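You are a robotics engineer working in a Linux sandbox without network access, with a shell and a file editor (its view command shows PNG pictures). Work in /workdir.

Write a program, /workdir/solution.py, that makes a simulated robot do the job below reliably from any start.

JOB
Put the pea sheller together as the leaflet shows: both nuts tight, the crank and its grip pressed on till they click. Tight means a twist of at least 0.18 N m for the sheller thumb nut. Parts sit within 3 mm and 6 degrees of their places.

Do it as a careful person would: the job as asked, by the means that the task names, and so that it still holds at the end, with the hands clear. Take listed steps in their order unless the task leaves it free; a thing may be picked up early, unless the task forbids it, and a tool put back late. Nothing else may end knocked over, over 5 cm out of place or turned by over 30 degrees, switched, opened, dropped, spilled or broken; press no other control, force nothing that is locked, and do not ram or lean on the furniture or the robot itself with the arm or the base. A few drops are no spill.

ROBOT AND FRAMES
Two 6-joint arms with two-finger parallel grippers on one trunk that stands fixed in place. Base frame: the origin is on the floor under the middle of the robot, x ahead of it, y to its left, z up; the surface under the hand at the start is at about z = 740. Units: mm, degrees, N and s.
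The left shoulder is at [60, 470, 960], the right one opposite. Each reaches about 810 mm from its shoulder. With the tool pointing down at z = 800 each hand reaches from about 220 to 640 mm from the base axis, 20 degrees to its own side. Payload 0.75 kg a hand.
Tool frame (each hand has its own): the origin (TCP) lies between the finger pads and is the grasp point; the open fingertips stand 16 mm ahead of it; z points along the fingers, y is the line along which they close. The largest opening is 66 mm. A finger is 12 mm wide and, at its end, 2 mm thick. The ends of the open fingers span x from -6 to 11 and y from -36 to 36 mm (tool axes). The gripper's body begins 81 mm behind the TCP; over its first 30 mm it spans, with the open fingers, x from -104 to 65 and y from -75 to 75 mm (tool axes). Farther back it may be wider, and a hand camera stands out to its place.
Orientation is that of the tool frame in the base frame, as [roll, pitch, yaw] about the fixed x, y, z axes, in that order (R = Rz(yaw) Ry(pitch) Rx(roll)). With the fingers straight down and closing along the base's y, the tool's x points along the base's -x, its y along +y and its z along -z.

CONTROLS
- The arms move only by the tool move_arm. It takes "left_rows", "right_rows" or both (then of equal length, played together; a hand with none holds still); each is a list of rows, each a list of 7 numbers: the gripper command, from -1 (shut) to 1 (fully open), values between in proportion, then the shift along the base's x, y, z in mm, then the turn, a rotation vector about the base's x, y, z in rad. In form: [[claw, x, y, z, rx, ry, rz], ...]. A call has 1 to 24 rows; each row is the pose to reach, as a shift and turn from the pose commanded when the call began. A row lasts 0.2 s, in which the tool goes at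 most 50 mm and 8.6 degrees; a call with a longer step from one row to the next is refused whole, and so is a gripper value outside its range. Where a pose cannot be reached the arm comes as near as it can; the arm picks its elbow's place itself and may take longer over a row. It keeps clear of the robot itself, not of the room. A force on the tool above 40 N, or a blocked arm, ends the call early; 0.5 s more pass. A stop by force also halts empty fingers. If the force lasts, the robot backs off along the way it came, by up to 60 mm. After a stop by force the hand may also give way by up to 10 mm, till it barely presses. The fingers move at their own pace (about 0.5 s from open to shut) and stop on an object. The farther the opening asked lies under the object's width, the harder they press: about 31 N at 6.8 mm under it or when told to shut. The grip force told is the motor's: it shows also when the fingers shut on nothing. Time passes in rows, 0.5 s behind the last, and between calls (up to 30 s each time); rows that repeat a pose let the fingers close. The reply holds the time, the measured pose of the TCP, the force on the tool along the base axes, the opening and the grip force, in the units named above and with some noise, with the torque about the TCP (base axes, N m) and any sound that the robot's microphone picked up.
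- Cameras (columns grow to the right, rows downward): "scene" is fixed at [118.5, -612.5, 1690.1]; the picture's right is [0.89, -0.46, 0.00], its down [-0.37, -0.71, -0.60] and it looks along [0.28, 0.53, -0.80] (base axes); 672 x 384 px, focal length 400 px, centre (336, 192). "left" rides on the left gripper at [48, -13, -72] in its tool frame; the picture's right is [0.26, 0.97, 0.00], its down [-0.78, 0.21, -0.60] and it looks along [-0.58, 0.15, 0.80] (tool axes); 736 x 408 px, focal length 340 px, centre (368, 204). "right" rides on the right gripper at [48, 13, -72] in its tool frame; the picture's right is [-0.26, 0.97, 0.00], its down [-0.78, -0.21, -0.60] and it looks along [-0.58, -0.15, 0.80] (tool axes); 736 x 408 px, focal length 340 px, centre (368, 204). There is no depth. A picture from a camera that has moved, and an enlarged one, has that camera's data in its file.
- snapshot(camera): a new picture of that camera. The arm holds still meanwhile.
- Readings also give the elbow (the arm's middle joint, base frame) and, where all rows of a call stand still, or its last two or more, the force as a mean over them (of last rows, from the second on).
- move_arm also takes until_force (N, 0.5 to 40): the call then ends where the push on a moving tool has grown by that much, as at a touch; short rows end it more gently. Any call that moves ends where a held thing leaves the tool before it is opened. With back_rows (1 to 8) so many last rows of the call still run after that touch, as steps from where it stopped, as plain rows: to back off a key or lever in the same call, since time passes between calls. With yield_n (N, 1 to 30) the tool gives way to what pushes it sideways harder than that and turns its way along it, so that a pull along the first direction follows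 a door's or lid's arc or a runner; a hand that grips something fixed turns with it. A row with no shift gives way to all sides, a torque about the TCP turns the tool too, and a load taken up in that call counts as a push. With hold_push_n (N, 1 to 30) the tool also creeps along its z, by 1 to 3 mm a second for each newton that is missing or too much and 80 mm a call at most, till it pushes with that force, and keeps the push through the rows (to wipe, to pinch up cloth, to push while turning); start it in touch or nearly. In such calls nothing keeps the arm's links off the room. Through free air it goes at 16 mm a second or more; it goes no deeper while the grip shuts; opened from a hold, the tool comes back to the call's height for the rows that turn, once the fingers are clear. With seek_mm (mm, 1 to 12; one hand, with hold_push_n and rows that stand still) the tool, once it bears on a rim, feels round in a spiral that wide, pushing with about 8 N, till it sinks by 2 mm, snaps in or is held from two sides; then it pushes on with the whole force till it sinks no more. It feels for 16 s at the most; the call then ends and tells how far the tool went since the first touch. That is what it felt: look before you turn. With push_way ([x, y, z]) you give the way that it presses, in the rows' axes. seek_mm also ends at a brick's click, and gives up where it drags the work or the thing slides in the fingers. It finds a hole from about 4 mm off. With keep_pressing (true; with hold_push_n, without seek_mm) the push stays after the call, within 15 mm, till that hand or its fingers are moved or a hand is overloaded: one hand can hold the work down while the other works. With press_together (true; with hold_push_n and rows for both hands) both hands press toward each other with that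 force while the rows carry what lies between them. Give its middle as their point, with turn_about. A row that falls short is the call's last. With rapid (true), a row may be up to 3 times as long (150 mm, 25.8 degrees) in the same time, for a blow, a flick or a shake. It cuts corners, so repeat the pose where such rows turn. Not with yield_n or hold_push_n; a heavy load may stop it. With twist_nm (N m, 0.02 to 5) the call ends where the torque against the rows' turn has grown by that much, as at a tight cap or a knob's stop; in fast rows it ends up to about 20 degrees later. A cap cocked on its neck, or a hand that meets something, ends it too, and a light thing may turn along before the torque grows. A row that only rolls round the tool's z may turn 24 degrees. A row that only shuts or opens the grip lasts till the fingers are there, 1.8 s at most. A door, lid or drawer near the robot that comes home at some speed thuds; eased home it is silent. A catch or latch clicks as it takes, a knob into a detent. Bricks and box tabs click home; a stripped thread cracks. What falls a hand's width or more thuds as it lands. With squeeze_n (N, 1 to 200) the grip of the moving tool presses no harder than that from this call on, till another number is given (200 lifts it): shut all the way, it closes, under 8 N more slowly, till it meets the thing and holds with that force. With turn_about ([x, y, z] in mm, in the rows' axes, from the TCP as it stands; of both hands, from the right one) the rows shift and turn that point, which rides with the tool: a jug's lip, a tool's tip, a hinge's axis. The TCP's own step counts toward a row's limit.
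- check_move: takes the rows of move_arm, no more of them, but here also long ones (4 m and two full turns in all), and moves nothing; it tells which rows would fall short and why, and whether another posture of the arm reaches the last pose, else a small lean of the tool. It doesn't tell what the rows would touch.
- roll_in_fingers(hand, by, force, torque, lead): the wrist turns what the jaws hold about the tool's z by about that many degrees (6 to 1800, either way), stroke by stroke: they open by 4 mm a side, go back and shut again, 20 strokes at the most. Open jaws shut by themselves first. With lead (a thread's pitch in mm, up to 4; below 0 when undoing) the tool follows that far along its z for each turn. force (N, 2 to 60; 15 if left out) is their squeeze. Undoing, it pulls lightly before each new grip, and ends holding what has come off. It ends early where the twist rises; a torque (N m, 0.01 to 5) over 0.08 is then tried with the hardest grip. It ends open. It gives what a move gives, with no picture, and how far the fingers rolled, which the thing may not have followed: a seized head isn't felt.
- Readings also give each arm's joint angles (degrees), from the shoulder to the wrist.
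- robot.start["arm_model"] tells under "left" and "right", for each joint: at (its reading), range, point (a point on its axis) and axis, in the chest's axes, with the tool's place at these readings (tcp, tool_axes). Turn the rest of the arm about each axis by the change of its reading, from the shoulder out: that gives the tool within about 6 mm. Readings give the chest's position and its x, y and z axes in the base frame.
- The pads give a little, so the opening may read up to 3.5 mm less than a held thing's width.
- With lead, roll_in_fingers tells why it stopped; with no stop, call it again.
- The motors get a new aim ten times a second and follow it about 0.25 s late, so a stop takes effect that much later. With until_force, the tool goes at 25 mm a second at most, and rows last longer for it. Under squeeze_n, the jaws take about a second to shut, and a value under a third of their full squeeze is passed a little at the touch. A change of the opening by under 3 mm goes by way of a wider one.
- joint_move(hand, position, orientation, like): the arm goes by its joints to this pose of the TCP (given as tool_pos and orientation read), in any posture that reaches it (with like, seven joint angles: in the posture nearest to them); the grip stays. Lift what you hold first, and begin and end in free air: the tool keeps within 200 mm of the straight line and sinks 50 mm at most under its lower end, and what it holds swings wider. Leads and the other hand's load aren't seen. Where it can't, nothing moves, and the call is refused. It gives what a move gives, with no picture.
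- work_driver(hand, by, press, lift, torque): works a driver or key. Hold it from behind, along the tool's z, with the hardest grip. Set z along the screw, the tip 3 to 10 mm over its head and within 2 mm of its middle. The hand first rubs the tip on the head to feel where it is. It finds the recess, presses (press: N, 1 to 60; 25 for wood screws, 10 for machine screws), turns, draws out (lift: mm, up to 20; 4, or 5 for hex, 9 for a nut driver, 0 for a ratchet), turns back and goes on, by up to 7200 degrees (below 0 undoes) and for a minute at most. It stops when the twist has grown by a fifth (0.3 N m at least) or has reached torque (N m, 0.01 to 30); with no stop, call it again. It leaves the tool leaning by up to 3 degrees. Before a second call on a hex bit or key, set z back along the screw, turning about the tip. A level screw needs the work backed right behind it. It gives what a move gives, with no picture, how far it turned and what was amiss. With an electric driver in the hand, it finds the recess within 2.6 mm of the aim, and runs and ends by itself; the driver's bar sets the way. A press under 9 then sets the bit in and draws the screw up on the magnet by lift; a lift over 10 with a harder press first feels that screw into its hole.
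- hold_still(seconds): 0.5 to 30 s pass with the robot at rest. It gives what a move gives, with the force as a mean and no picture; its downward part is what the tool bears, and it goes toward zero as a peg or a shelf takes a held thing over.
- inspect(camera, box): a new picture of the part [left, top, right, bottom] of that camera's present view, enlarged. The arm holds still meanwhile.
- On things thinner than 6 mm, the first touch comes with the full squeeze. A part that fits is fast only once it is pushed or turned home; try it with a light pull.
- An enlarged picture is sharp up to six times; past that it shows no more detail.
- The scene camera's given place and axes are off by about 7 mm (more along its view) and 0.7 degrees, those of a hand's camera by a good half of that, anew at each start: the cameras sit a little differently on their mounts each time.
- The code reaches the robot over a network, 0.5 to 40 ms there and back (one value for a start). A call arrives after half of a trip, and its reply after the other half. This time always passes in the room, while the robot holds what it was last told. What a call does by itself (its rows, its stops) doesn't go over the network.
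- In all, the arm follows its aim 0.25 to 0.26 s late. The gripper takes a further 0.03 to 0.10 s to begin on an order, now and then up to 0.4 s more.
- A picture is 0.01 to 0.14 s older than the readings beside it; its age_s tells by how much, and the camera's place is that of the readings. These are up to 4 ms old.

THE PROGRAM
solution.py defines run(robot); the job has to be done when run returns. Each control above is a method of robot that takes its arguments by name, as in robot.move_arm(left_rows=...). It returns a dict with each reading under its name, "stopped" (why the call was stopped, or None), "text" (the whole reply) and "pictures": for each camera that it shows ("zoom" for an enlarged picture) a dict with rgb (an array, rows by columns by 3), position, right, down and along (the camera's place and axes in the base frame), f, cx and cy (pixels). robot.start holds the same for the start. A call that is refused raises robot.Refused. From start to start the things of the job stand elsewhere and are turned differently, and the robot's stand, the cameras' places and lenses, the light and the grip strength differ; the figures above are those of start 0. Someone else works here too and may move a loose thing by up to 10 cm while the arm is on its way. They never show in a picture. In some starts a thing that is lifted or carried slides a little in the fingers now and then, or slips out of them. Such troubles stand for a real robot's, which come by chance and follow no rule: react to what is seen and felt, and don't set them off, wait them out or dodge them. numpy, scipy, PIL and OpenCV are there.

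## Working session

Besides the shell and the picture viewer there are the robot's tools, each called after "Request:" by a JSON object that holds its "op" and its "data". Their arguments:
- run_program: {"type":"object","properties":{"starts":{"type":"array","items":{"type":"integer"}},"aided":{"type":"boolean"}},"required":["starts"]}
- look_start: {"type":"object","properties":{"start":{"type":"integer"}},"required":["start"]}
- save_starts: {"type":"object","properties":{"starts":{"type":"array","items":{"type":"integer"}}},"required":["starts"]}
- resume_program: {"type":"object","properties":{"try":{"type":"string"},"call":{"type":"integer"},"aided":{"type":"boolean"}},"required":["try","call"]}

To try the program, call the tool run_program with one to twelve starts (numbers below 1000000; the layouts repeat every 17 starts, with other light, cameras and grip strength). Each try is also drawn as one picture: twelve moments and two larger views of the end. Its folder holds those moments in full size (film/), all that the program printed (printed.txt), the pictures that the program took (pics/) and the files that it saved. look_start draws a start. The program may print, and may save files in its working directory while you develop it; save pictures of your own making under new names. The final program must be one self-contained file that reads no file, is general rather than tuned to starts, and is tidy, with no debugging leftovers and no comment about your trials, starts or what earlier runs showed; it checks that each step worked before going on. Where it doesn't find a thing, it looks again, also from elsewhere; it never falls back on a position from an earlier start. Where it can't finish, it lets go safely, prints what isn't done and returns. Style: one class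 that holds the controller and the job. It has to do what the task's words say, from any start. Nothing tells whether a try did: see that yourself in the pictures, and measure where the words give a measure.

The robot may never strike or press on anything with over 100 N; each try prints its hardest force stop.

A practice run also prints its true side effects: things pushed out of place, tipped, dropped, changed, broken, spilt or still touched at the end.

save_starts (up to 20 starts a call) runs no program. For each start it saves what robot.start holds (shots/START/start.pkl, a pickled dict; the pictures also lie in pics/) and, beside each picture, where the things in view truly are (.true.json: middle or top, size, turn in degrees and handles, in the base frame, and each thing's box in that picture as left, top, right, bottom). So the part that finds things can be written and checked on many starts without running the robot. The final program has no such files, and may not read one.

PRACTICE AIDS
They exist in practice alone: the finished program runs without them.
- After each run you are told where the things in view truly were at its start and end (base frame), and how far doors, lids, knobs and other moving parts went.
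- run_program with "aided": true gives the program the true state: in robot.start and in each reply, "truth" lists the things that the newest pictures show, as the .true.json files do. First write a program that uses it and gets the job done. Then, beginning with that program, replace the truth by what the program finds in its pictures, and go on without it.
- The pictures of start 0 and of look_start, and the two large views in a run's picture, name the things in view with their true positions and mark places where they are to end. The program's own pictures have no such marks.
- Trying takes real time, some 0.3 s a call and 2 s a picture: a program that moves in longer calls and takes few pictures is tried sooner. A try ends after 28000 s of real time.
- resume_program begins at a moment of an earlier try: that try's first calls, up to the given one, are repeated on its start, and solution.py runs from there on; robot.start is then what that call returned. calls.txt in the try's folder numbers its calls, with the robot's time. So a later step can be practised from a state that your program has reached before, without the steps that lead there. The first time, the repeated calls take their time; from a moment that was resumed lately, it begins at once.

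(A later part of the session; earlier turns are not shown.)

```bash
cd /workdir && cat src/d_kin.py src/e_arm.py
```

```text
# ---------------------------------------------------------------- arms

LINKS = np.array([(0, 0, 0), (59.5, 0, 300), (0, 0, 200), (0, 0, 100), (0, 0, 105), (0, 0, 94.8)])
AXES = np.array([Z, Y, Y, Z, Y, Z])
LOWEST = np.array([-170, -95, 27, -168, 8, -169.])
HIGHEST = np.array([170, 69, 165, 168, 119, 169.])
END_STOPS = np.array([174, 69.7, 177, 174, 125, 174])
JERKINESS = np.array([0.07, 0.15, 0.14, 0.2, 0.14, 0.2])
OPENING = 66.0


def wrapped(degrees):
    return (degrees + 180) % 360 - 180


class Arm:
    """The geometry of one arm and what is known about its state; angles are in degrees."""

    def __init__(self, name, start):
        self.name = name
        self.side = 1 if name == "left" else -1
        self.signs = np.where(AXES[:, 2] > 0, -self.side, 1)
        self.shoulder = self.told_shoulder = np.array(start["chest position"]) + (60, 470 * self.side, 0)
        self.offsets = np.zeros(6)
        self.errors = slice(0, 15) if name == "left" else slice(15, 30)
        tool, camera = self.told_tool(start), self.told_camera(start["pictures"][name])
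        self.told_mount = pose((48.3, -12.8 * self.side, -72.4), tool[:3, :3].T @ camera[:3, :3])
        self.told_bias = camera[:3, 3] - (tool @ self.told_mount)[:3, 3]
        self.mount = self.told_mount
        self.wood = wood_colour(start["pictures"][name]["rgb"])
        self.read(start)
        self.aim = self.told_joints + (0, -0.6, -0.1, 0, 0, 0)
        self.sag = np.array([0, 0.1, 0, 0, 0, 0])
        self.aim_doubt = block_diag(spread(0.6, 3), 0.2 ** 2 * np.eye(6))
        self.claw = 1.0
        self.load = None
        self.hold = None
        self.pinched = None

    def told_tool(self, reply):
        rotation = Rotation.from_euler("xyz", reply[self.name + "_orientation"], degrees=True)
        return pose(reply[self.name + "_tool_pos"], rotation.as_matrix())

    @staticmethod
    def told_camera(picture):
        axes = np.array([picture["right"], picture["down"], picture["along"]]).T
        return pose(picture["position"], orthonormal(axes))

    def read(self, reply):
        self.told_joints = np.delete(reply[self.name + "_joint angles"], 2) * self.signs
        self.match(self.told_tool(reply))
        self.width = reply[self.name + "_width"]
        self.force = np.array(reply[self.name + "_contact_force"])
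        self.pressed = np.linalg.norm(self.force) > 15

    def match(self, told_tool):
        """Refines the rounded joint readings by the finer reading of the tool's pose."""
        weights = np.r_[1500, 1500, 1500, 15, 15, 15]
        told_tool = shifted(told_tool, self.shoulder - self.told_shoulder)
        for _ in range(2):
            jacobian = self.jacobian(self.told_joints) * weights[:, None]
            gap = offset(self.forward(self.told_joints), told_tool) * weights
            self.told_joints = self.told_joints + np.linalg.solve(jacobian.T @ jacobian + np.eye(6), jacobian.T @ gap)

    @property
    def joints(self):
        return self.told_joints + self.offsets

    @property
    def tool(self):
        return self.forward(self.joints)

    def chain(self, joints):
        """The pose of the far end of each link."""
        joints = np.radians(joints)
        result, current = [], pose(self.shoulder)
        for j, (axis, link) in enumerate(zip(AXES, LINKS)):
            k = skew(axis)
            a = joints[..., j, None, None]
            step = np.zeros(joints.shape[:-1] + (4, 4))
            step[..., :3, :3] = np.eye(3) + np.sin(a) * k + (1 - np.cos(a)) * (k @ k)
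            step[..., :3, 3], step[..., 3, 3] = step[..., :3, :3] @ link, 1
            current = current @ step
            result.append(current)
        return result

    def forward(self, joints):
        return self.chain(joints)[-1]

    def jacobian(self, joints):
        """The twist of the tool, in its own axes, for a degree of each joint."""
        chain = self.chain(joints)
        back = inv(chain[-1])
        columns = [adjoint(back @ end @ pose(-link))[:, :3] @ axis for end, axis, link in zip(chain, AXES, LINKS)]
        return np.radians(np.array(columns).T)

    def inverse(self, tools):
        """Joint angles for tool poses, with the wrist always bent the same way; NaN if out of reach."""
        upper, bend = np.hypot(*LINKS[1, ::2]), np.arctan2(*LINKS[1, ::2])
        fore, hand = LINKS[2:4, 2].sum(), LINKS[4:, 2].sum()
        wrist = tools[..., :3, 3] - hand * tools[..., :3, 2] - self.shoulder
        span, out = np.linalg.norm(wrist, axis=-1), np.hypot(wrist[..., 0], wrist[..., 1])
        with np.errstate(invalid="ignore"):
            elbow = np.arccos((span ** 2 - upper ** 2 - fore ** 2) / (2 * upper * fore)) + bend
            lean = np.arccos((span ** 2 + upper ** 2 - fore ** 2) / (2 * upper * span))
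        waist, lift = np.arctan2(wrist[..., 1], wrist[..., 0]), np.arctan2(out, wrist[..., 2]) - lean - bend
        joints = np.zeros(span.shape + (6,))
        joints[..., :3] = np.degrees(np.stack([waist, lift, elbow], -1))
        m = np.swapaxes(self.chain(joints)[2][..., :3, :3], -1, -2) @ tools[..., :3, :3]
        joints[..., 3] = np.degrees(np.arctan2(m[..., 1, 2], m[..., 0, 2]))
        joints[..., 4] = np.degrees(np.arccos(np.clip(m[..., 2, 2], -1, 1)))
        joints[..., 5] = np.degrees(np.arctan2(m[..., 2, 1], -m[..., 2, 0]))
        return joints

    def lead(self, joints, way):
        """How far the aims must lie from the joints to move them forward (1), back (-1) or not at all (0)."""
        reach = np.linalg.norm((self.forward(joints)[..., :3, 3] - self.shoulder)[..., :2], axis=-1)
        friction = np.multiply.outer(np.ones_like(reach), [0.08, 0, 0.36, 0.1, 0.27, 0.1])
        friction[..., 1] = 0.45 + 0.0017 * reach
        return self.sag + friction * (way - np.eye(6)[1])

    def aims(self, path):
        """The aims that lead the joints along a path, and the way in which each joint moves last."""
        stuck, ways = self.joints, [np.zeros(6)]
        for joints in path:
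            moving = np.abs(joints - stuck) > JERKINESS / 3
            ways.append(np.where(moving, np.sign(joints - stuck), ways[-1]))
            stuck = np.where(moving, joints, stuck)
        return np.minimum(path - self.offsets + self.lead(path, np.array(ways[1:])), END_STOPS), ways[-1]

    def learn_sag(self, ways):
        """After a move in free air, the aim of a joint that moved lies at the edge of its friction, any other within it.

        A Kalman filter shares out what is left over between the pose believed to be commanded and the joints' sag."""
        excess = self.aim - self.told_joints - self.lead(self.joints, 0)
        friction = self.lead(self.joints, 1) - self.lead(self.joints, 0)
        surprise = np.where(ways, excess - ways * friction, excess - np.clip(excess, -friction, friction))
        jacobian = self.jacobian(self.joints)
        per_pose = np.linalg.inv(np.r_[jacobian[:3], self.tool[:3, :3] @ jacobian[3:]])
        sensitivity = np.c_[per_pose, np.eye(6)]
        self.aim_doubt += block_diag(spread(0.01, 0.05), 0.02 ** 2 * np.eye(6))
        expected = (sensitivity @ self.aim_doubt @ sensitivity.T + per_pose @ spread(0.1, 0.8) @ per_pose.T
                    + np.diag(JERKINESS ** 2 + 1e4 * (surprise == 0)))
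        expected *= max(1, surprise @ np.linalg.solve(expected, surprise) / 25)
        gain = self.aim_doubt @ sensitivity.T @ np.linalg.inv(expected)
        drift, sag = np.split(gain @ surprise, 2)
        self.aim, self.sag = self.aim - per_pose @ drift, self.sag + sag
        self.aim_doubt -= gain @ expected @ gain.T

    def halted(self):
        """After a stop the commanded pose is about the measured one."""
        self.aim = self.told_joints.copy()
        self.aim_doubt[:6, :6] += spread((1, 1, 2), 4)

    @staticmethod
    def slack(joints):
        """Degrees to the nearest limit, a stretched elbow or wrist included; below zero if out of reach."""
        return np.nan_to_num(np.minimum(joints - LOWEST, HIGHEST - joints).min(-1), nan=-99)

    def trace(self, tools, first):
        """The joint angles along tool poses, going on from first, for as long as they can be followed."""
        path, previous = [], first
        for tool in tools:
            joints = self.inverse(tool)
            if self.slack(joints) < -4 or np.abs(joints - previous).max() > 25:
                break
            path.append(joints)
            previous = joints


# ---------------------------------------------------------------- the controller and the job

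STANDOFF = 40.0
TIGHT, STROKE, NUT_OPENING = 0.22, 310.0, 40.0
Plan = collections.namedtuple("Plan", "arm grasp tool spot")


class Setback(Exception):
    """A step did not go as planned."""


class PeaSheller:
    """Moves the arms, keeps track of the things on the table, and does the job."""

    def __init__(self, robot):
        self.robot = robot
        self.arms = [Arm(name, robot.start) for name in ("left", "right")]
        self.frame = None
        self.things, self.haunts, self.mishaps = [], [], []
        self.top = np.array([(240, -650), (790, 750)])
        self.furniture = {"stand": (Shape(box((-300, 190), (-600, 600), (600, 850)), 100), pose()),
                          "wall": (Shape(box((-300, 1100), (0, 300), (600, 1600)), 100), pose((0, 570, 0))),
                          "unknown": (Shape(box((175, 1100), (-800, 800), (700, 800))
                                            + box((660, 1100), (-400, 600), (800, 1080)), 100), pose())}
        each_arm = np.r_[1, 0.5, 0.8, 2, 2, 3, np.radians([0.4, 0.4, 0.4]), 3, 3, 5, 2, 2, 1.5]
        self.doubt = np.diag(np.r_[each_arm, each_arm, 0.001, 0.001, 0, 0, 0, 1] ** 2)
        self.steps = leaflet_steps()
        self.reply, self.snapped = robot.start, False

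    # ------------------------------------------------------------ moving

    def call(self, control, **arguments):
        try:
            self.reply = getattr(self.robot, control)(**arguments)
        except self.robot.Refused as refusal:
            raise Setback("a move was refused: %s" % refusal)
        self.snapped |= "snap" in str(self.reply.get("heard"))
        for arm in self.arms:
            arm.read(self.reply)
        return self.reply

    def follow(self, arm, path, pace=1.0, free=True, **options):
        """Runs along joint positions; free tells that the hand is in free air all the way."""
        path, first = np.atleast_2d(path), arm.joints
        aims, ways = arm.aims(path)
        self.play({arm: aims}, pace, **options)
        if free and not arm.pressed:
            moved = arm.joints - first
            arm.learn_sag(np.where(np.abs(path - first).max(0) > 2, ways, np.sign(moved) * (np.abs(moved) > JERKINESS)))

    def play(self, paths, pace=1.0, **options):
        """Sends paths of joint aims, one for each arm named, as rows of even length."""
        paths = {arm: np.vstack([arm.aim, aims]) for arm, aims in paths.items()}
        efforts = []
        for arm, aims in paths.items():
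            if np.isnan(aims).any():
                raise Setback("the way leads out of the arm's reach")
            tools = arm.forward(aims)
            cosines = (np.einsum("nij,nij->n", tools[1:, :3, :3], tools[:-1, :3, :3]) - 1) / 2
            efforts += [np.linalg.norm(np.diff(tools[:, :3, 3], axis=0), axis=1) / 45,
                        np.degrees(np.arccos(np.clip(cosines, -1, 1))) / 7.8, np.abs(np.diff(aims, axis=0)).max(1) / 9]
        done = np.r_[0, np.cumsum(np.max(efforts, axis=0) / pace + 1e-9)]
        marks = np.linspace(0, done[-1], 1 + int(np.ceil(done[-1])))[1:]
        for chunk in np.array_split(marks, int(np.ceil(len(marks) / 24))):
            rows = {}
            for arm, aims in paths.items():
                steps = np.array([np.interp(chunk, done, column) for column in aims.T]).T
                origin, arm.aim = arm.forward(arm.aim), steps[-1]
                rows[arm.name + "_rows"] = [[arm.claw, *(tool[:3, 3] - origin[:3, 3]), *rotvec(tool[:3, :3] @ origin[:3, :3].T)]
                                            for tool in arm.forward(steps)]
            if self.call("move_arm", **rows, **options)["stopped"] or "out of reach" in self.reply["text"]:
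                for arm in paths:
                    arm.halted()
                raise Setback("the arm was stopped: %s" % (self.reply["stopped"] or "out of reach"))

    def relax(self, *arms, lean=0.0):
        """Takes all push off the hands, so that they stay put; with lean they would sooner sink than rise."""
        self.play({arm: arm.told_joints + arm.lead(arm.told_joints, lean * np.eye(6)[1]) for arm in arms}, 0.3)

    @staticmethod
    def between(start, end, step=8.0):
        """Poses on the straight way from one pose to another."""
        shift, twist = end[:3, 3] - start[:3, 3], rotvec(end[:3, :3] @ start[:3, :3].T)
        count = 1 + int(max(np.linalg.norm(shift) / step, np.degrees(np.linalg.norm(twist)) / 2.5))
        return [pose(start[:3, 3] + s * shift, rot(s * twist) @ start[:3, :3]) for s in np.linspace(0, 1, count + 1)[1:]]

    @staticmethod
    def sweep(*corners):
        """Joint positions on the way through the given ones."""
        return np.vstack([np.linspace(a, b, 2 + int(np.abs(b - a).max() / 2))[1:] for a, b in zip(corners, corners[1:])])

    def straight(self, arm, tool, pace=1.0, free=True, **options):
        tools = self.between(arm.tool, tool)
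        path = arm.trace(tools, arm.joints)
        if len(path) < max(len(tools) - 1, 1):
            raise Setback("the arm can't follow a straight way")
        self.follow(arm, path, pace, free, **options)

    def roll(self, arm, degrees, step=23.0, sink=0.0, **options):
        """Turns the hand about its own axis while it sinks along it; tells whether something stopped it."""
        command = arm.forward(arm.aim)
        motion = np.r_[sink * command[:3, 2], np.radians(degrees) * command[:3, 2]]
        rows = [[arm.claw, *(share * motion)] for share in np.linspace(0, 1, 1 + int(np.ceil(abs(degrees) / step)))[1:]]
        stopped = self.call("move_arm", **{arm.name + "_rows": rows}, **options)["stopped"]
        arm.aim = arm.inverse(command @ pose((0, 0, sink), turn(Z, degrees)))
        if stopped:
            arm.halted()
        return bool(stopped)

    def fingers(self, arm, width, **options):
        claw = float(np.clip(2 * width / OPENING - 1, -1, 1))
        if claw != arm.claw:
            arm.claw = claw
            self.call("move_arm", **{arm.name + "_rows": [[claw, 0, 0, 0, 0, 0, 0]]}, **options)

    # ------------------------------------------------------------ looking

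    def look(self, arm, point=None, field=None):
        """A picture from a hand; with point and field, enlarged to show that many mm round the point."""
        if point is None:
            picture = self.robot.snapshot(camera=arm.name)["pictures"][arm.name]
        else:
            whole = View(self.robot.start["pictures"][arm.name], arm.tool @ arm.mount)
            half = whole.size / 2 * np.clip(field * whole.scale(point) / whole.size[1], 1 / 6, 1)
            middle = np.clip(whole.project(point), half, whole.size - half)
            corners = [int(round(v)) for v in (*(middle - half), *(middle + half))]
            picture = self.robot.inspect(camera=arm.name, box=corners)["pictures"]["zoom"]
        return self.view(arm, picture)

    def view(self, arm, picture):
        arm.match(shifted(arm.told_camera(picture), -arm.told_bias) @ inv(arm.told_mount))
        view = View(picture, arm.tool @ arm.mount, arm.wood)
        view.fingers = [(finger_shape(round(arm.width, 1)), arm.tool)]
        return view

    def learn(self, sensitivity, noise, belief, fit):
        """Kalman update of joint offsets, camera mounts and the frame's pose from one fit."""
        expected = sensitivity @ self.doubt @ sensitivity.T + noise
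        gain = self.doubt @ sensitivity.T @ np.linalg.inv(expected)
        change = gain @ offset(belief, fit.pose)
        self.doubt -= gain @ (expected - np.linalg.inv(fit.information + np.linalg.inv(expected))) @ gain.T
        self.doubt = (self.doubt + self.doubt.T) / 2
        for arm in self.arms:
            joints, mount, shoulder = np.split(change[arm.errors], (6, 12))
            arm.offsets, arm.mount, arm.shoulder = arm.offsets + joints, nudge(arm.mount, mount), arm.shoulder + shoulder
        if self.frame is not None:
            self.frame = nudge(self.frame, change[30:])

    def calibrate_mount(self, arm, view):
        """Finds where the camera really sits on the hand, from the fingers in its picture."""
        shape, tool = view.fingers[0]
        sensitivity = np.zeros((6, 36))
        sensitivity[:, arm.errors][:, 6:12] = -adjoint(arm.mount)
        noise = spread(0.2, 0.25)
        covariance = sensitivity @ self.doubt @ sensitivity.T + noise
        guesses = [view.slide(shape, shifted(tool, depth * view.camera[:3, 2]), 10, fingers=False)[0]
                   for depth in range(-15, 16, 3)]
        fits = [view.fit(shape, guess, covariance, prior=tool, reach=3, rounds=12, fingers=False) for guess in guesses]
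        best = max(fits, key=lambda fit: fit.score)
        if best.score > 0.3:
            self.learn(sensitivity, noise, tool, best)
        return best

    def sight_frame(self, arm, view, others=(), guess=None):
        """Fits the frame in a picture and learns from it; gives its pose as seen, or None if it isn't there."""
        from_camera = -adjoint(inv(self.frame) @ view.camera)
        sensitivity = np.zeros((6, 36))
        sensitivity[:, arm.errors] = from_camera @ np.c_[adjoint(inv(arm.mount)) @ arm.jacobian(arm.joints), np.eye(6),
                                                         np.r_[np.zeros((3, 3)), view.camera[:3, :3].T]]
        sensitivity[:, 30:] = np.eye(6)
        noise = from_camera @ spread(0.1, 0.3) @ from_camera.T
        covariance = sensitivity @ self.doubt @ sensitivity.T + noise
        reach = 3 * np.sqrt(np.trace(covariance[3:, 3:])) if guess is None else 0
        if guess is None:
            guess = self.frame if reach < 3 else view.slide(FRAME.shape, self.frame, reach, others)[0]
        fit = view.fit(FRAME.shape, guess, covariance, others, self.frame, *((2.5, 9) if reach < 8 else (9, 18)))
        if fit.score < (0.32 if len(others) > 3 else 0.4):
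            return None
        self.learn(sensitivity, noise, self.frame, fit)
        return arm.tool @ arm.mount @ inv(view.camera) @ fit.pose

    def check_frame(self, arm):
        """The frame's pose as a hand's camera sees it from where it is."""
        self.doubt_frame(0.2, 0.5)
        view, others = self.look(arm), self.bodies([FRAME])
        others += [] if arm.load is None else [(arm.load.shape, arm.tool @ arm.hold)]
        if view.visible(FRAME.shape, self.frame, others)[3] < 80:
            return self.frame
        seen = self.sight_frame(arm, view, others)
        if seen is None:
            raise Setback("the frame isn't where it was")
        return seen

    def doubt_frame(self, degrees, mm):
        """The frame may have slid on the table."""
        self.doubt[32:35, 32:35] += np.diag([np.radians(degrees), mm, mm]) ** 2

    def viewpoint(self, arm, point, direction, distance, roll, pixel=(368, 130)):
        """The tool pose from which the camera sees a point along a direction, at that pixel."""
        ray = unit(np.r_[(np.array(pixel) - (368, 204)) / 340, 1])
        level = turn(Z, roll) @ np.diag([-1., 1, -1]) @ arm.mount[:3, :3]
        return pose(point - unit(direction) * distance, swing(level @ ray, direction) @ level) @ inv(arm.mount)

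    def settle(self, arm, tool, spot=(0, 0, 10), way=Z, across=0.6, along=1.5, degrees=1.0, tries=6):
        """Corrects in free air till a spot of the hand is where that tool pose puts it.

        Each try moves only those joints that gain more than their jerks are likely to cost."""
        lengthwise = np.outer(way, way)
        weights = np.zeros((6, 6))
        weights[:3, :3] = np.degrees(1) / degrees * np.eye(3)
        weights[3:, 3:] = (lengthwise / along + (np.eye(3) - lengthwise) / across) @ tool[:3, :3]
        weights = weights @ adjoint(pose(-np.asarray(spot, float)))
        for attempt in range(tries + 1):
            gap = weights @ offset(arm.tool, tool)
            miss = max(np.linalg.norm(gap[:3]), np.linalg.norm(gap[3:]))
            if miss < 1 + 0.05 * attempt or attempt == tries or attempt > 0 and arm.pressed:
                return miss < 2.6
            effect, best = weights @ arm.jacobian(arm.joints), (np.inf, None)
            for chosen in list(itertools.product((0, 1), repeat=6))[1:]:
                some = effect * chosen
                step = np.linalg.solve(some.T @ some + 0.05 * np.eye(6), some.T @ gap)
                cost = np.sum((some @ step - gap) ** 2) + 0.5 * np.sum((some * JERKINESS) ** 2)
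                best = min(best, (cost, step), key=lambda pair: pair[0])
            self.follow(arm, arm.joints + best[1], 0.3)
```

```bash
cd /workdir && cat src/f_plan.py src/h_grasp.py
```

```text
    # ------------------------------------------------------------ keeping clear

    @property
    def table(self):
        return 740.0 if self.frame is None else self.frame[2, 3]

    def bodies(self, without=()):
        """Shape and pose of everything that stands in the way."""
        carried = [arm.load for arm in self.arms]
        known = [(thing.shape, thing.pose if thing.seat is None else self.frame @ thing.seat.place)
                 for thing in self.things if thing not in without and thing not in carried]
        return known + ([] if self.frame is None or FRAME in without else [(FRAME.shape, self.frame)])

    def screens(self, thing):
        """What may hide a part."""
        return self.bodies([thing]) + [body for name, body in self.furniture.items() if name.endswith("rim")]

    def obscured(self, thing, eye):
        """The share of a part that other things hide from there."""
        points = apply(thing.pose, thing.shape.points[::1 + len(thing.shape.points) // 30])
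        points = points + 4 * unit(eye - points)
        return np.any([shape.hides(apply(inv(place), eye), apply(inv(place), points))
                       for shape, place in self.screens(thing)], axis=0).mean()

    @staticmethod
    def arm_balls(arm, joints, width):
        """Centres and radii of balls that cover an arm in each of several postures."""
        chain = arm.chain(joints)
        balls = hand_balls(round(width, 1))
        tool, elbow, wrist = chain[-1], chain[1][:, None, :3, 3], chain[3][:, None, :3, 3]
        centres = balls[:, :3] @ np.swapaxes(tool[:, :3, :3], 1, 2) + tool[:, None, :3, 3]
        forearm = elbow + np.linspace(0, 0.85, 6)[:, None] * (wrist - elbow)
        return np.concatenate([centres, forearm], 1), np.r_[balls[:, 3], np.full(6, 45)]

    @staticmethod
    def room(centres, radii, bodies, enough=30.0):
        """The least distance from each set of balls to the bodies."""
        least = np.full(len(centres), float(enough))
        centres = centres.astype(np.float32)
        lows, highs = (centres - radii[:, None]).min(1), (centres + radii[:, None]).max(1)
        for shape, place in bodies:
            corners = apply(place, shape.corners)
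            near = np.flatnonzero(((lows < corners.max(0) + enough) & (highs > corners.min(0) - enough)).all(1))
            local = (centres[near] - np.float32(place[:3, 3])) @ np.float32(place[:3, :3])
            outside = np.maximum(np.abs(local - np.float32(shape.centre)) - np.float32(shape.high - shape.centre), 0)
            outside = np.sqrt(np.einsum("nki,nki->nk", outside, outside))
            rows, columns = np.nonzero(outside - radii < least[near, None])
            for part in np.array_split(np.arange(len(rows)), 1 + len(rows) // 5000) if len(rows) else ():
                r, c = rows[part], columns[part]
                depth = np.maximum(shape.distance(local[r, c]), np.where(outside[r, c] > 0, outside[r, c], -np.inf))
                np.minimum.at(least, near[r], depth - radii[c])
        return least

    def clearance(self, arm, joints, width=None, without=(), alone=False, enough=30.0):
        """How far an arm stays from everything in each posture; alone leaves out its load and the other arm."""
        joints = np.atleast_2d(joints)
        centres, radii = self.arm_balls(arm, joints, arm.width if width is None else width)
        if arm.load is not None and not alone:
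            points = apply(arm.hold, arm.load.shape.points[::1 + len(arm.load.shape.points) // 200])
            tools = arm.forward(joints)
            centres = np.concatenate([centres, points @ np.swapaxes(tools[:, :3, :3], 1, 2) + tools[:, None, :3, 3]], 1)
            radii = np.r_[radii, np.zeros(len(points))]
        least = self.room(centres, radii, self.bodies(without) + list(self.furniture.values()), enough)
        least = np.minimum(least, (centres[..., 2] - radii).min(1) - self.table)
        other = self.other(arm)
        return least if alone else np.minimum(least, self.apart(centres, radii, other, other.joints[None], other.width) - 15)

    def apart(self, centres, radii, arm, joints, width):
        """The least distance from each set of balls to an arm in one posture, or in one for each set."""
        theirs, their_radii = self.arm_balls(arm, joints, width)
        ours, some = ((r > 3) | (np.arange(len(r)) % 12 == 0) for r in (radii, their_radii))
        gaps = np.linalg.norm(centres[:, ours, None] - theirs[:, None, some], axis=3)
        return (gaps - radii[ours, None] - their_radii[some]).min((1, 2))

    def other(self, arm):
        return self.arms[arm is self.arms[0]]

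    def nearest(self, place):
        return min(self.arms, key=lambda arm: np.linalg.norm((arm.tool - place)[:3, 3]))

    def rise(self, arm, joints, drift):
        """Joint positions that lift the tool with a drift to the side, drawn in toward the shoulder where need be."""
        tool = arm.forward(joints)
        ups, backs = np.arange(10, self.table + 360 - tool[2, 3], 10), np.arange(0, 200, 4)
        tools = np.tile(tool, (len(ups), len(backs), 1, 1))
        tools[..., :3, 3] += np.outer(ups, Z + drift)[:, None] + np.outer(backs, unit((arm.shoulder - tool[:3, 3]) * (1, 1, 0)))
        path = [joints]
        for options in arm.inverse(tools):
            allowed = (arm.slack(options) > min(arm.slack(joints), 0) - 2) & (np.abs(options - path[-1]).max(1) < 12)
            path.append(options[allowed.argmax()] if allowed.any() else path[-1] - (0, 1.2, 0, 0, 0, 0))

    def route(self, arm, goal, wanted=18.0):
        """Joint positions on a clear way to a posture, lifting the hand as far as that needs, and their clearances."""
        ends = np.array([arm.joints, goal])
        if np.isnan(goal).any():
            raise Setback("the arm doesn't reach there")
        at_ends, random = self.clearance(arm, ends), np.random.default_rng(0)

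        def first_clear(paths):
            best = (-np.inf, None, None)
            for path in paths:
                distances = np.linalg.norm(arm.forward(path)[:, None, :3, 3] - arm.forward(ends)[:, :3, 3], axis=2)
                clearances = self.clearance(arm, path, enough=wanted + 1)
                spare = (clearances - np.minimum((at_ends - 1.5 + 0.06 * distances).min(1), wanted)).min()
                best = max(best, (spare, path, clearances), key=lambda entry: entry[0])
                if spare >= 0:
                    break
            return best

        def ways():
            yield self.sweep(*ends)
            drifts = [0 * X] + [turn(Z, a) @ X * slope for slope in (0.3, 0.8) for a in range(0, 360, 45)]
            rises = [first_clear(self.rise(arm, joints, drift) for drift in drifts)[1] for joints in ends]
            for k, height in enumerate([70, 120, 170, 220, 280, 350, *random.uniform(150, 350, 16)]):
                up, down = (rise[:1 + np.count_nonzero(arm.forward(rise[1:])[:, 2, 3] < self.table + height)] for rise in rises)
                middle = (up[-1] + down[-1]) / 2 + (k > 5) * random.normal((0, -10, 0, 0, 0, 0), (15, 15, 15, 20, 20, 20))
                yield np.vstack([up[1:], self.sweep(up[-1], np.clip(middle, LOWEST, HIGHEST), down[-1]), down[-2::-1]])

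        _, path, clearances = first_clear(ways())
        if clearances.min() < min(4, at_ends.min() - 2.5):
            raise Setback("no clear way for the arm")
        return path, clearances

    def travel(self, arm, goal, pace=1.0):
        """Takes an arm to a posture, more slowly where it passes close to something."""
        path, clearances = self.route(arm, goal)
        self.follow(arm, path, np.clip(minimum_filter1d(clearances, 5) / 18, 0.3, pace))

    def park(self, arm):
        """Takes an arm out of the way, over its own side of the table."""
        tool = pose((300, 430 * arm.side, self.table + 290), np.diag([-1., 1, -1]))
        if np.linalg.norm(arm.tool[:3, 3] - tool[:3, 3]) > 40:
            self.travel(arm, arm.inverse(tool))

    def lookout(self, arm, point, distance, slant=25.0, azimuth=None, thing=None):
        """Takes the camera to where it sees a point, and a part that lies there, from about that distance; tells if it could."""
        rays = [turn(Z, a) @ turn(Y, -s) @ -Z for s in (10, 25, 40, 55) for a in range(0, 360, 30)]
        wishes = [abs(angle(ray, -Z) - slant) if azimuth is None else angle(ray, turn(Z, azimuth) @ turn(Y, -slant) @ -Z)
                  for ray in rays]
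        hidden = [0 if thing is None else self.obscured(thing, point - distance * ray) for ray in rays]
        joints = arm.inverse(np.array([self.viewpoint(arm, point, ray, distance, roll) for ray in rays for roll in range(0, 360, 30)]))
        costs = (np.abs(joints - arm.joints) @ (0.3, 0.3, 0.2, 0.2, 0.2, 0.15) + 20 * (joints[:, 4] < 20)
                 + np.repeat(3 * np.array(wishes) + 300 * np.array(hidden), 12))
        for k in [k for k in np.argsort(costs) if arm.slack(joints[k]) > 3][:200]:
            if self.clearance(arm, joints[k])[0] > 25:
                self.travel(arm, joints[k])
                return True
        return False


    # ------------------------------------------------------------ choosing grasps

    @staticmethod
    def strain(arm, tools):
        """How awkward each tool pose is for an arm (infinite if it won't do), and the joint angles."""
        joints = np.full(tools.shape[:-2] + (6,), np.nan)
        downward = tools[..., 2, 2] < -0.3
        joints[downward] = arm.inverse(tools[downward])
        slack = arm.slack(joints)
        tilt = np.degrees(np.arccos(np.clip(-tools[..., 2, 2], -1, 1)))
        costs = (tilt / 35) ** 2 + np.maximum(18 - slack, 0) / 6 + np.maximum(np.abs(joints[..., 3]) - 80, 0) / 25
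        return np.where(slack > 1, costs, np.inf), joints

    def rate(self, arm, thing, tools, width, exit, gap, tightest=0.0):
        """The cost of pinching a part with each tool pose, coming and going both empty and with the part."""
        costs, joints = self.strain(arm, tools)
        least = np.full(len(tools), 6.0)
        opened = min(width + 2 * gap, OPENING)
        for back, share, opening in ((0, 0, opened), (15, 0, opened), (STANDOFF, 0, opened), (0, 0.4, width), (0, 1, width)):
            live = np.flatnonzero(np.isfinite(costs))
            more, moved = self.strain(arm, pose(share * exit) @ tools[live] @ pose((0, 0, -back)))
            costs[live] = np.where(np.abs(moved - joints[live]).max(1) < 45, np.maximum(costs[live], more), np.inf)
            moved, live = moved[np.isfinite(costs[live])], live[np.isfinite(costs[live])]
            least[live] = np.minimum(least[live], self.clearance(arm, moved, opening, [thing], alone=True, enough=6))
            costs[least < tightest] = np.inf
        return costs + (6 - least) ** 3 / 30

    def options(self, arm, thing, place, exit=30 * Z, gap=4.0, allowed=True):
        """For each of a part's grasps, the least cost of using it at a place, and the tool pose for that."""
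        grasps = thing.kind.grasps
        tools = place @ thing.kind.twins @ np.array([grasp.tool for grasp in grasps])[:, None]
        widths, costs = np.array([grasp.width for grasp in grasps]), np.full(tools.shape[:2], np.inf)
        for width in np.unique(widths):
            rows = (widths == width) & allowed
            costs[rows] = self.rate(arm, thing, tools[rows].reshape(-1, 4, 4), width, exit, gap).reshape(-1, tools.shape[1])
        turning = np.einsum("ij,cnij->cn", arm.tool[:3, :3], tools[..., :3, :3])
        costs += 0.15 * (3 - turning)
        for tool in [tool for hand, tool in self.mishaps if hand is arm]:
            costs += 2.5 * ((np.abs(tools - tool)[..., :3, :] / (0.2, 0.2, 0.2, 15)).max((2, 3)) < 1)
        return costs.min(1), tools[np.arange(len(tools)), costs.argmin(1)]

    def exit(self, seat):
        """The shift that takes a part from its seat to where it is lined up."""
        return -self.frame[:3, :3] @ seat.way * seat.lift

    def seat_costs(self, thing, seat):
        """For each arm, the cost of setting a part in its seat with each grasp."""
        ways = np.array([grasp.tool[:3, 2] for grasp in thing.kind.grasps])
        allowed = ways[:, 2] < (-0.45 if thing.kind in (CRANK, GRIP) else 2)
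        return {arm: self.options(arm, thing, self.frame @ seat.place, self.exit(seat), 2.5, allowed)[0] for arm in self.arms}

    def spots(self, thing, up, keep_out=()):
        """Some poses in which a part could be put down on level ground, clear of everything; most near the frame."""
        shape, middle = thing.shape, np.mean([self.furniture[arm.name + " board"][1][:3, 3] for arm in self.arms], axis=0)
        random = np.random.default_rng(round(self.reply["t"]))
        rotations = random.choice(thing.kind.attitudes([up], 15), 3000)
        centres = np.c_[random.uniform(self.top[0, 0] + 35, middle[0] + 125, 3000),
                        middle[1] + 430 * random.uniform(-1, 1, 3000) * random.uniform(0.3, 1, 3000), np.zeros(3000)]
        points = (shape.points[::1 + len(shape.points) // 60] - shape.centre) @ np.swapaxes(rotations, 1, 2) + centres[:, None]
        levels = self.ground(np.concatenate([points + (x, y, 0) for x in (-7, 7) for y in (-7, 7)], 1))
        lift = np.outer(levels[:, 0] - ((shape.corners - shape.centre) @ up).min(), Z)
        around = self.bodies([thing]) + [body for name, body in self.furniture.items() if "board" not in name]
        free = ((np.ptp(levels, axis=1) == 0) & (points[..., 0].min(1) > self.top[0, 0] + 20)
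                & (self.room(points + lift[:, None], np.zeros(points.shape[1]), around + list(keep_out), 16) >= 16))
        return np.array([pose(centre - rotation @ shape.centre, rotation)
                         for centre, rotation in zip((centres + lift)[free], rotations[free])][:2000 // max(len(thing.kind.twins), 4)])

    def rough_costs(self, arm, kind, places, costs):
        """For each place, the least of costs plus strain over the grasps, with no regard to clearance."""
        tools = np.array([grasp.tool for grasp in kind.grasps])
        upright = (places[0] @ kind.twins @ tools[:, None])[..., 2, 2].min(1) < -0.6
        least = np.full(len(places), np.inf)
        for k in [k for k in np.argsort(costs) if upright[k] and np.isfinite(costs[k])][:50]:
            least = np.minimum(least, costs[k] + self.strain(arm, places[:, None] @ kind.twins @ tools[k])[0].min(1))
        return least

    def plan(self, thing, goal=None, keep_out=(), patience=4.0):
        """The next move of a part: arm, grasp, tool pose to take it, and a spot to put it down, if any.

        Goal holds the costs at the seat.  The part is put down on the way only if that saves more than patience."""
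        thing.square()
        kind, goal, plans = thing.kind, goal or {}, []
        base = np.array([grasp.cost for grasp in kind.grasps])
        picks = {arm: self.options(arm, thing, thing.pose) for arm in self.arms}
        righting = np.array([(kind.twins @ grasp.tool)[:, :3, 2] @ kind.ups[0] for grasp in kind.grasps]).min(1) < -0.7

        def offer(arm, costs, spot=None):
            totals = base + picks[arm][0] + costs
            plans.append((totals.min(), Plan(arm, kind.grasps[totals.argmin()], picks[arm][1][totals.argmin()], spot)))

        for arm in goal:
            offer(arm, goal[arm])
        for up in kind.ups:
            if any(cost < patience + (4 if up is kind.ups[0] else 16) for cost, _ in plans):
                break
            places = self.spots(thing, up, keep_out)
            if not len(places):
                continue
            handy = np.min([self.rough_costs(arm, kind, places, np.where(righting, base, np.inf))
                            for arm in self.arms if not goal or np.isfinite(goal[arm]).any()] + [np.full(len(places), 15)], axis=0)
            onward = 14 + handy + np.linalg.norm(places[:, :3, 3] - (self.frame if goal else thing.pose)[:3, 3], axis=1) / 60
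            finish = np.min([onward] + [self.rough_costs(arm, kind, places, base + goal[arm]) for arm in goal], axis=0)
            for arm in self.arms:
                totals = self.rough_costs(arm, kind, places, base + picks[arm][0]) + finish + onward / 10
                for tried, k in enumerate(k for k in np.argsort(totals)[:30] if np.isfinite(totals[k])):
                    if tried >= 8 and (up is not kind.ups[0] or patience + totals[k] > min(cost for cost, _ in plans) - 2):
                        break
                    rest = min([onward[k]] + [(base + costs + self.options(other, thing, places[k], allowed=np.isfinite(costs))[0]).min()
                                              for other, costs in goal.items()])
                    offer(arm, patience + rest + self.options(arm, thing, places[k], allowed=np.isfinite(picks[arm][0]))[0], places[k])
        cost, best = min(plans, key=lambda pair: pair[0], default=(np.inf, None))
        if not np.isfinite(cost):
            self.lose(thing, thing.centre)
            raise Setback("no grasp reaches the " + thing.kind.name)
        return best
```

```bash
cd /workdir && cat src/g_find.py
```

```text
    # ------------------------------------------------------------ telling how a part lies

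    def ground(self, points, inset=0.0):
        """The height of the table, or of a board on it, under points."""
        boards = [place for name, (_, place) in self.furniture.items() if name.endswith("board")]
        return self.table + 9 * sum((np.abs(points - place[:3, 3])[..., :2] + inset < (160, 135)).all(-1) for place in boards)

    def guesses(self, kind, view, point, evidence, reach, leaning):
        """The poses near a point whose outlines suit the evidence best, lying flat or leaning."""
        small = kind.shape.radius < 45
        ups = kind.leanings(55 if small else 16, 18 if small else 15) if leaning and not kind.vague else kind.ups
        places = [pose(point - r @ kind.shape.centre, r) for r in kind.attitudes(ups, 15 if small else 10)]
        result = []
        for score, place in view.match(kind.shape, places, evidence, reach) if places else ():
            centre = apply(place, kind.shape.centre)
            height = centre[2] - apply(place, kind.shape.corners)[:, 2].min()
            result.append((score, shifted(place, view.on_level(view.project(centre), self.table + 5 + height) - centre)))
        return result

    def judge(self, kind, view, place, evidence, others, reach=None):
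        """Fits a pose to one picture; a pose that sinks into the ground counts for less."""
        loose = spread(8, 5 + 0.05 * kind.shape.radius)
        if kind.vague:
            upward = unit(place[2, :3] * (Z if abs(place[2, 2]) > 0.7 else X + Y))
            place = place @ pose(kind.shape.centre, swing(upward, place[2, :3])) @ pose(-kind.shape.centre)
            loose[:3, :3] *= np.outer(upward, upward) + 0.005 * np.eye(3)
        fit = view.fit(kind.shape, place, loose, others, reach=reach or 1.5 + 0.06 * kind.shape.radius, rounds=12)
        outline = max(view.match(kind.shape, [fit.pose], evidence, 0, 40)[0][0], 0)
        corners = apply(fit.pose, kind.shape.corners)
        tolerance = 2 + (0.01 + kind.shape.size_doubt) * (view.eye[2] - self.table)
        outline /= 1 + max((self.ground(corners, 8) - corners[:, 2]).max() / tolerance - 1, 0) ** 2
        depth = np.r_[0, 0, 0, 0.02 * apply(inv(fit.pose), view.eye)]
        covariance = np.linalg.inv(np.linalg.inv(loose) + fit.information) + spread(0.3, 0.2) + np.outer(depth, depth)
        return Thing(kind, fit.pose, covariance, view, np.sqrt(fit.score * outline), (fit.score - 0.3) * fit.length * outline ** 2)

    def recognise(self, kinds, view, point, others=(), reach=None):
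        """Ways in which a part of those kinds could lie near a point, the likeliest first."""
        evidence = {kind: view.evidence(kind.paints, others, point[2] - 5) for kind in kinds}
        found = []
        for leaning in (False, True)[:2 - all(kind.vague for kind in kinds)]:
            guesses = {kind: self.guesses(kind, view, point, evidence[kind], reach or 0.6 * kind.shape.radius, leaning)
                       for kind in kinds}
            least = max([0.4] + [0.82 * guessed[0][0] for guessed in guesses.values() if guessed])
            found += [self.judge(kind, view, place, evidence[kind], others)
                      for kind in kinds for score, place in guesses[kind][:12] if score > least]
            if not found:
                return []
            best = max(found, key=lambda thing: thing.merit)
            kinds = [best.kind]
            if best.kind.shape.radius > 45 and best.merit > 0.7:
                break
        return sorted((thing for thing in found if thing.kind is best.kind), key=lambda thing: -thing.support)

    def examine(self, thing, view):
        """Looks for a part where it should lie, and weighs what is found against its last picture."""
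        kind, others = thing.kind, self.bodies([thing])
        others += [body for body in self.screens(thing)[len(others):] if not view.unhidden(thing.corners, [body], False).all()]
        earlier, level = thing.view, thing.centre[2] - 5
        evidence = view.evidence(kind.paints, others, level)
        start = view.match(kind.shape, [thing.pose], evidence, 10, 40)[0][1]
        found = [self.judge(kind, view, start, evidence, others), *self.recognise([kind], view, thing.centre, others)[:4]]
        found = [new for new in found if new.merit > 0.44]
        if earlier is not None and found:
            evidence = earlier.evidence(kind.paints, others, level)
            for new in found:
                rays = unit([new.centre - view.eye, earlier.eye - thing.centre]).T
                along = np.linalg.solve(rays.T @ rays + 0.01 * np.eye(2), rays.T @ (thing.centre - new.centre))[0]
                old = self.judge(kind, earlier, shifted(new.pose, np.clip(along, -15, 15) * rays[:, 0]), evidence, others)
                if old.merit > 0.5 and np.linalg.norm(old.centre - new.centre) < 20:
                    new.absorb(old.pose, old.covariance + spread(0.5, 1.2))
                    new.support, new.sightings = new.support + old.support, 2
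        if found:
            vars(thing).update(vars(max(found, key=lambda new: new.support)))
            self.rest(thing)
        return bool(found)

    def rest(self, thing):
        """Uses the knowledge that a loose part lies on the table or on a board."""
        if "leaflet" not in self.furniture:
            return
        lowest = thing.corners[thing.corners[:, 2].argmin()]
        tilt = min(angle(thing.pose[:3, :3] @ twin[:3, :3] @ up, Z) for twin in thing.kind.twins for up in thing.kind.ups)
        level = min(self.ground(thing.centre), self.ground(lowest) if tilt > 2.5 else np.inf)
        gap = level - lowest[2] + 2 * (thing.kind in ROLLERS)
        upward = np.r_[0, 0, 0, thing.pose[2, :3]]
        variance = upward @ thing.covariance @ upward + 0.7 ** 2
        if gap ** 2 < 9 * variance:
            gain = thing.covariance @ upward / variance
            thing.pose, thing.covariance = nudge(thing.pose, gain * gap), thing.covariance - variance * np.outer(gain, gain)

    def close_up(self, arm, thing):
        return self.look(arm, thing.centre, 1.6 * thing.shape.radius + 45)

    # ------------------------------------------------------------ surveying the table

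    def missing(self):
        kinds = [thing.kind for thing in self.things]
        return [kind for kind in dict.fromkeys(KIT) if kinds.count(kind) < KIT.count(kind)]

    def scan(self, arm, view):
        """Looks closely at each patch of paint that no known thing explains, and at things seen only once."""
        for thing in [thing for thing in self.things if thing.sightings < 2 and thing.seat is None]:
            if (view.shows(thing.corners, self.bodies([thing])).mean() > 0.9 and view.scale(thing.centre) > 0.6
                    and (thing.view is None or angle(thing.view.eye - thing.centre, view.eye - thing.centre) > 15)
                    and not self.examine(thing, self.close_up(arm, thing))):
                self.things.remove(thing)
        known = len(self.things)
        for paint, point, extent in view.blobs(self.bodies(), self.table + 14):
            kinds = [kind for kind in dict.fromkeys(KIT) if kind.paints[0] == paint and 0.7 < extent / kind.shape.radius < 3.2]
            if (kinds and view.scale(point) > 0.55 and (point[:2] > self.top[0] - 10).all() and (point[:2] < self.top[1]).all()
                    and view.unhidden(point[None] - 12 * unit(point - view.eye) - 14 * Z, self.bodies()[known:])[0]
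                    and not any(thing.shape.distance(apply(inv(thing.pose), [point]))[0] < 8 for thing in self.things)):
                found = self.recognise(kinds, self.look(arm, point, 1.3 * extent + 50), point, self.bodies())
                if found and found[0].merit > 0.55:
                    self.things.append(found[0])
                    self.rest(found[0])

    def spot_frame(self, view):
        """The pose of the frame with all that is mounted on it, searched for afresh in one picture; or None."""
        seats = [thing.seat for thing in self.things if thing.seat is not None]
        shape = Shape(FRAME.shape.pieces + [piece.moved(seat.place) for seat in seats for piece in seat.kind.shape.pieces], 3.0)
        evidence = (view.evidence(FRAME.paints) + view.evidence(FRAME.paints + [seat.kind.paints[0] for seat in seats])) / 2
        points = [point for paint, point, extent in view.blobs((), self.table + 70, False) if paint == "blue" and extent > 100][:2]
        facing, fits = 0, [Fit(None)]
        if self.frame is not None:
            facing, points = heading(self.frame[:3, 0]), points[:1] + [apply(self.frame, shape.centre)]
        rotations = [turn(Z, facing + degrees) for degrees in range(-90, 90, 5)]
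        for point, depth in itertools.product(points, (0.9, 0.95, 1, 1.05, 1.1)):
            places = [pose(view.eye + depth * (point - view.eye) - r @ shape.centre, r) for r in rotations]
            for _, place in view.match(shape, places, evidence, 90, 30)[:3]:
                fits.append(view.fit(shape, place, spread(5, 30), reach=12, rounds=21))
        best = max(fits, key=lambda fit: fit.score * min(fit.length, 600))
        return best.pose if best.score > 0.33 else None

    def find_frame(self, arm):
        """Finds the frame where it was last seen or else afresh, trying several viewpoints."""
        last = [] if self.frame is None else [self.frame[:2, 3]]
        for x, y in last + [(470, 70), (420, 180), (420, -40), (560, 70), (350, 70)]:
            if self.lookout(arm, np.array([x, y, self.table + 30]), 360, 25, -40 * arm.side):
                view, others = self.look(arm), self.bodies([FRAME])
                if last:
                    self.doubt_frame(1, 3)
                    if self.sight_frame(arm, view, others) is not None:
                        return
                seen = self.spot_frame(view)
                if seen is not None:
                    self.frame = pose((*seen[:2, 3], self.table), turn(Z, heading(seen[:3, 0])))
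                    self.doubt_frame(5, 30)
                    if self.sight_frame(arm, view, self.bodies([FRAME]), seen) is not None:
                        return
        raise Setback("the frame wasn't found")

    def study_frame(self, arm):
        """Calibrates an arm on the frame from several sides; tells how much better the studs fit than turned about."""
        shape, sightings, agreement = Shape(studs(), 1.0), 0, 0.0
        for azimuth, slant in ((-40, 30), (-100, 35), (30, 30), (170, 15), (-70, 20), (0, 20), (-140, 25), (-30, 45)):
            if sightings == 4 or not self.lookout(arm, apply(self.frame, (0, 0, 60)), 290, slant, azimuth * arm.side):
                continue
            view = self.look(arm)
            if self.sight_frame(arm, view, guess=self.spot_frame(view) if sightings == 0 else None) is not None:
                sightings += 1
                if sightings > 2:
                    view = self.look(arm, apply(self.frame, (0, 0, 150)), 130)
                    scores = [view.fit(shape, self.frame @ twin, spread(0.3, 1)).score for twin in FRAME.twins]
                    agreement += scores[0] - scores[1]
        if sightings < 3:
            raise Setback("the %s camera didn't see the frame well" % arm.name)
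        return agreement

    def sweep_table(self, arm, cells, seen, times, azimuth=None, searching=False):
        """Looks over the cells on an arm's side till each has been seen that often; gives the pictures."""
        near = np.linalg.norm(cells[:, None] - cells, axis=2)
        ours = (cells[:, 1] - 40) * arm.side > 0
        views = []
        while True:
            gain = (near < 140) @ (np.maximum(times - seen, 0) ** 2 * ours) * (seen < times) * ours
            if gain.max() < (2 if searching else 5) or searching and not self.missing():
                return views
            target = gain.argmax()
            seen[near[target] < 45] += 1
            if self.lookout(arm, cells[target], 370, 20 if azimuth is None else 30, azimuth):
                views.append(self.look(arm))
                self.scan(arm, views[-1])
                if searching:
                    self.weed()
                seen += views[-1].shows(cells + 15 * Z, self.bodies()[-1:], 25) & (np.linalg.norm(cells - views[-1].eye, axis=1) < 560)

    def cells(self):
        """Points all over the table, but for those under the frame and the leaflet."""
        xs, ys = (np.arange(low + 15, high, 35) for low, high in self.top.T)
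        cells = np.array([(x, y, self.table) for x in xs for y in ys])
        for shape, place in [(FRAME.shape, self.frame), *([self.furniture["leaflet"]] if "leaflet" in self.furniture else [])]:
            cells = cells[shape.distance(apply(inv(place), cells + Z)) > 0]
        return cells

    def mosaic(self, views, xs, ys, height):
        """The colours on a level, put together from several pictures; NaN where none shows them."""
        points = np.stack([*np.meshgrid(xs, ys, indexing="ij"), np.full((len(xs), len(ys)), height)], -1)
        total = np.zeros(points.shape)
        for view in views:
            free = ~view.covered([(FRAME.shape, self.frame)], 3)
            layers = np.dstack([chroma(view.rgb) - view.wood, np.ones_like(free)]).astype(np.float32) * free[..., None]
            nearness = (300 / np.linalg.norm(points - view.eye, axis=2)) ** 8
            total += cv2.remap(layers, view.project(points).astype(np.float32), None, cv2.INTER_NEAREST) * nearness[..., None]
        return np.where(total[..., 2:] > 1e-5, total[..., :2] / (total[..., 2:] + 1e-12), np.nan)

    @staticmethod
    def lay(values, length, width, yaw=0.0):
        """For each 2 mm cell, how much higher the values are inside than outside the near edge and
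        the sides of a rectangle whose near edge is centred there."""
        half = int(max(length, width / 2) / 2) + 25
        grid = 2.0 * np.stack(np.mgrid[-half:half + 1, -half:half + 1], -1) @ turn(Z, yaw)[:2, :2]
        depth = np.minimum(grid[..., 0], width / 2 - np.abs(grid[..., 1]))
        template = np.clip(depth, -1, 1) * (np.abs(depth) < 16) * (grid[..., 0] < length)
        known = np.isfinite(values).astype(np.float32)
        inside, outside = (np.maximum(sign * template, 0).astype(np.float32) for sign in (1, -1))
        means = [cv2.filter2D(np.nan_to_num(values).astype(np.float32), -1, band, borderType=cv2.BORDER_CONSTANT)
                 / (cv2.filter2D(known, -1, band, borderType=cv2.BORDER_CONSTANT) + 0.1 * band.sum()) for band in (inside, outside)]
        return means[0] - means[1]

    @staticmethod
    def step(places, profile, low, high):
        """Where between low and high a profile rises most."""
        rise = np.convolve(profile, np.repeat([1.0, -1.0], 6), "same")
        return places[np.where((places > low) & (places < high), np.nan_to_num(rise), -9).argmax()] - 1

    def map_furniture(self, views):
        """Finds the two boards, the table's edges and the leaflet; a wall runs along the left edge."""
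        xs, ys = np.arange(150, 860, 2.0), np.arange(-850, 950, 2.0)
        u, v = self.mosaic(views, xs, ys, self.table + 9).transpose(2, 0, 1)
        pale = self.lay(np.where((np.abs(u) < 0.13) & (np.abs(v) < 0.13), -u, np.nan), 300, 270)
        sides = [np.where(np.outer((xs > 260) & (xs < 420), np.abs(ys - self.frame[1, 3] - 300 * arm.side) < 160), pale, -1)
                 for arm in self.arms]
        row = sum(side.max(1) for side in sides).argmax()
        boards = [np.array([xs[row] + 160, ys[side[row].argmax()], self.table]) for side in sides]
        for arm, board in zip(self.arms, boards):
            self.furniture[arm.name + " board"], self.furniture[arm.name + " rim"] = (BOARD, pose(board)), (BOARD_RIM, pose(board))
        middle = np.mean(boards, axis=0)
        u, v = self.mosaic(views, xs, ys, self.table).transpose(2, 0, 1)
        redness = np.ma.masked_invalid(np.clip(u, -0.2, 0.1))
        rows = redness[:, np.abs(ys - middle[1]) < 550].mean(1).filled(np.nan)
        columns = redness[np.abs(xs - middle[0]) < 160].mean(0).filled(np.nan)
        near = self.step(xs, rows, middle[0] - 280, middle[0] - 175)
        right = self.step(ys, columns, boards[1][1] - 520, boards[1][1] - 200)
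        left = self.step(ys, -columns, boards[0][1] + 200, boards[0][1] + 520)
        self.top = np.array([(near, right), (middle[0] + 300, left)])
        self.furniture["wall"] = (self.furniture["wall"][0], pose((0, left, 0)))
        allowed = np.outer(xs > middle[0] + 120, np.abs(ys - middle[1]) < 250)
        scores = {yaw: self.lay(-np.clip(v, -0.25, 0), 40, 422, yaw) * allowed for yaw in np.arange(-20, 21, 1.0)}
        yaw = max(scores, key=lambda yaw: scores[yaw].max())
        row, column = np.unravel_index(scores[yaw].argmax(), u.shape)
        self.furniture["leaflet"] = (LEAFLET, pose((xs[row], ys[column], self.table), turn(Z, yaw)))
        self.furniture["unknown"] = (Shape(box((middle[0] + 280, 1100), (-800, 800), (700, 810)), 100), pose())

    def weed(self):
        """Forgets what can't be a part: things off the table or in the leaflet, and the worst of too many."""
        shape, place = self.furniture["leaflet"]
        kept = []
        for thing in sorted(self.things, key=lambda thing: (thing.seat is None, -thing.merit - 0.2 * thing.sightings)):
            if (thing.seat is not None or (thing.centre[:2] > self.top[0]).all() and (thing.centre[:2] < self.top[1]).all()
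                    and shape.distance(apply(inv(place), [thing.centre]))[0] > 0
                    and [other.kind for other in kept].count(thing.kind) < KIT.count(thing.kind)):
                kept.append(thing)
        self.things = kept

    def search(self, rounds=4):
        """Looks where parts got lost and then over the table, from a new side each round, till none is missing."""
        haunts, self.haunts = self.haunts, []
        for azimuth, point in itertools.product((None, 60, -60), haunts):
            arm = self.arms[int(point[1] < 40)]
            if self.missing() or any(thing.sightings < 2 and np.linalg.norm(thing.centre - point) < 150
                                     for thing in self.things if thing.seat is None):
                self.park(self.other(arm))
                if self.lookout(arm, point, 340, 20 if azimuth is None else 30, azimuth):
                    self.scan(arm, self.look(arm))
                    self.weed()
        cells = self.cells()
        for azimuth in (None, 60, -60, 150)[:rounds]:
            seen = np.zeros(len(cells))
            for arm in self.arms:
                if self.missing():
                    self.park(self.other(arm))
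                    self.sweep_table(arm, cells, seen, 1, azimuth, searching=True)

    def survey(self):
        """Calibrates both arms and finds the frame, the furniture and the parts."""
        left, right = self.arms
        for arm in self.arms:
            self.calibrate_mount(arm, self.view(arm, self.robot.start["pictures"][arm.name]))
        self.park(right)
        self.find_frame(left)
        agreement = self.study_frame(left)
        self.park(left)
        if agreement + self.study_frame(right) < 0:
            about = np.eye(36)
            about[30:, 30:] = adjoint(FRAME.twins[1])
            self.frame, self.doubt = self.frame @ FRAME.twins[1], about @ self.doubt @ about.T
        cells = self.cells()
        middling = np.abs(cells[:, 1] - self.frame[1, 3])
        seen = 1.0 * (cells[:, 0] > 650) * (1 + (middling < 150)) + (middling > 520) + (cells[:, 0] < 280)
        views = self.sweep_table(right, cells, seen, 2)
        self.park(right)
        views += self.sweep_table(left, cells, seen, 2)
        self.map_furniture(views)
        self.weed()
        for thing in self.things:
            self.rest(thing)
            if thing.kind in ROLLERS:
                self.furniture[thing.kind.name + " cradles"] = (CRADLES, pose(thing.pose[:3, 3], turn(Z, heading(thing.pose[:3, 2]) + 90)))
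        self.search()
```

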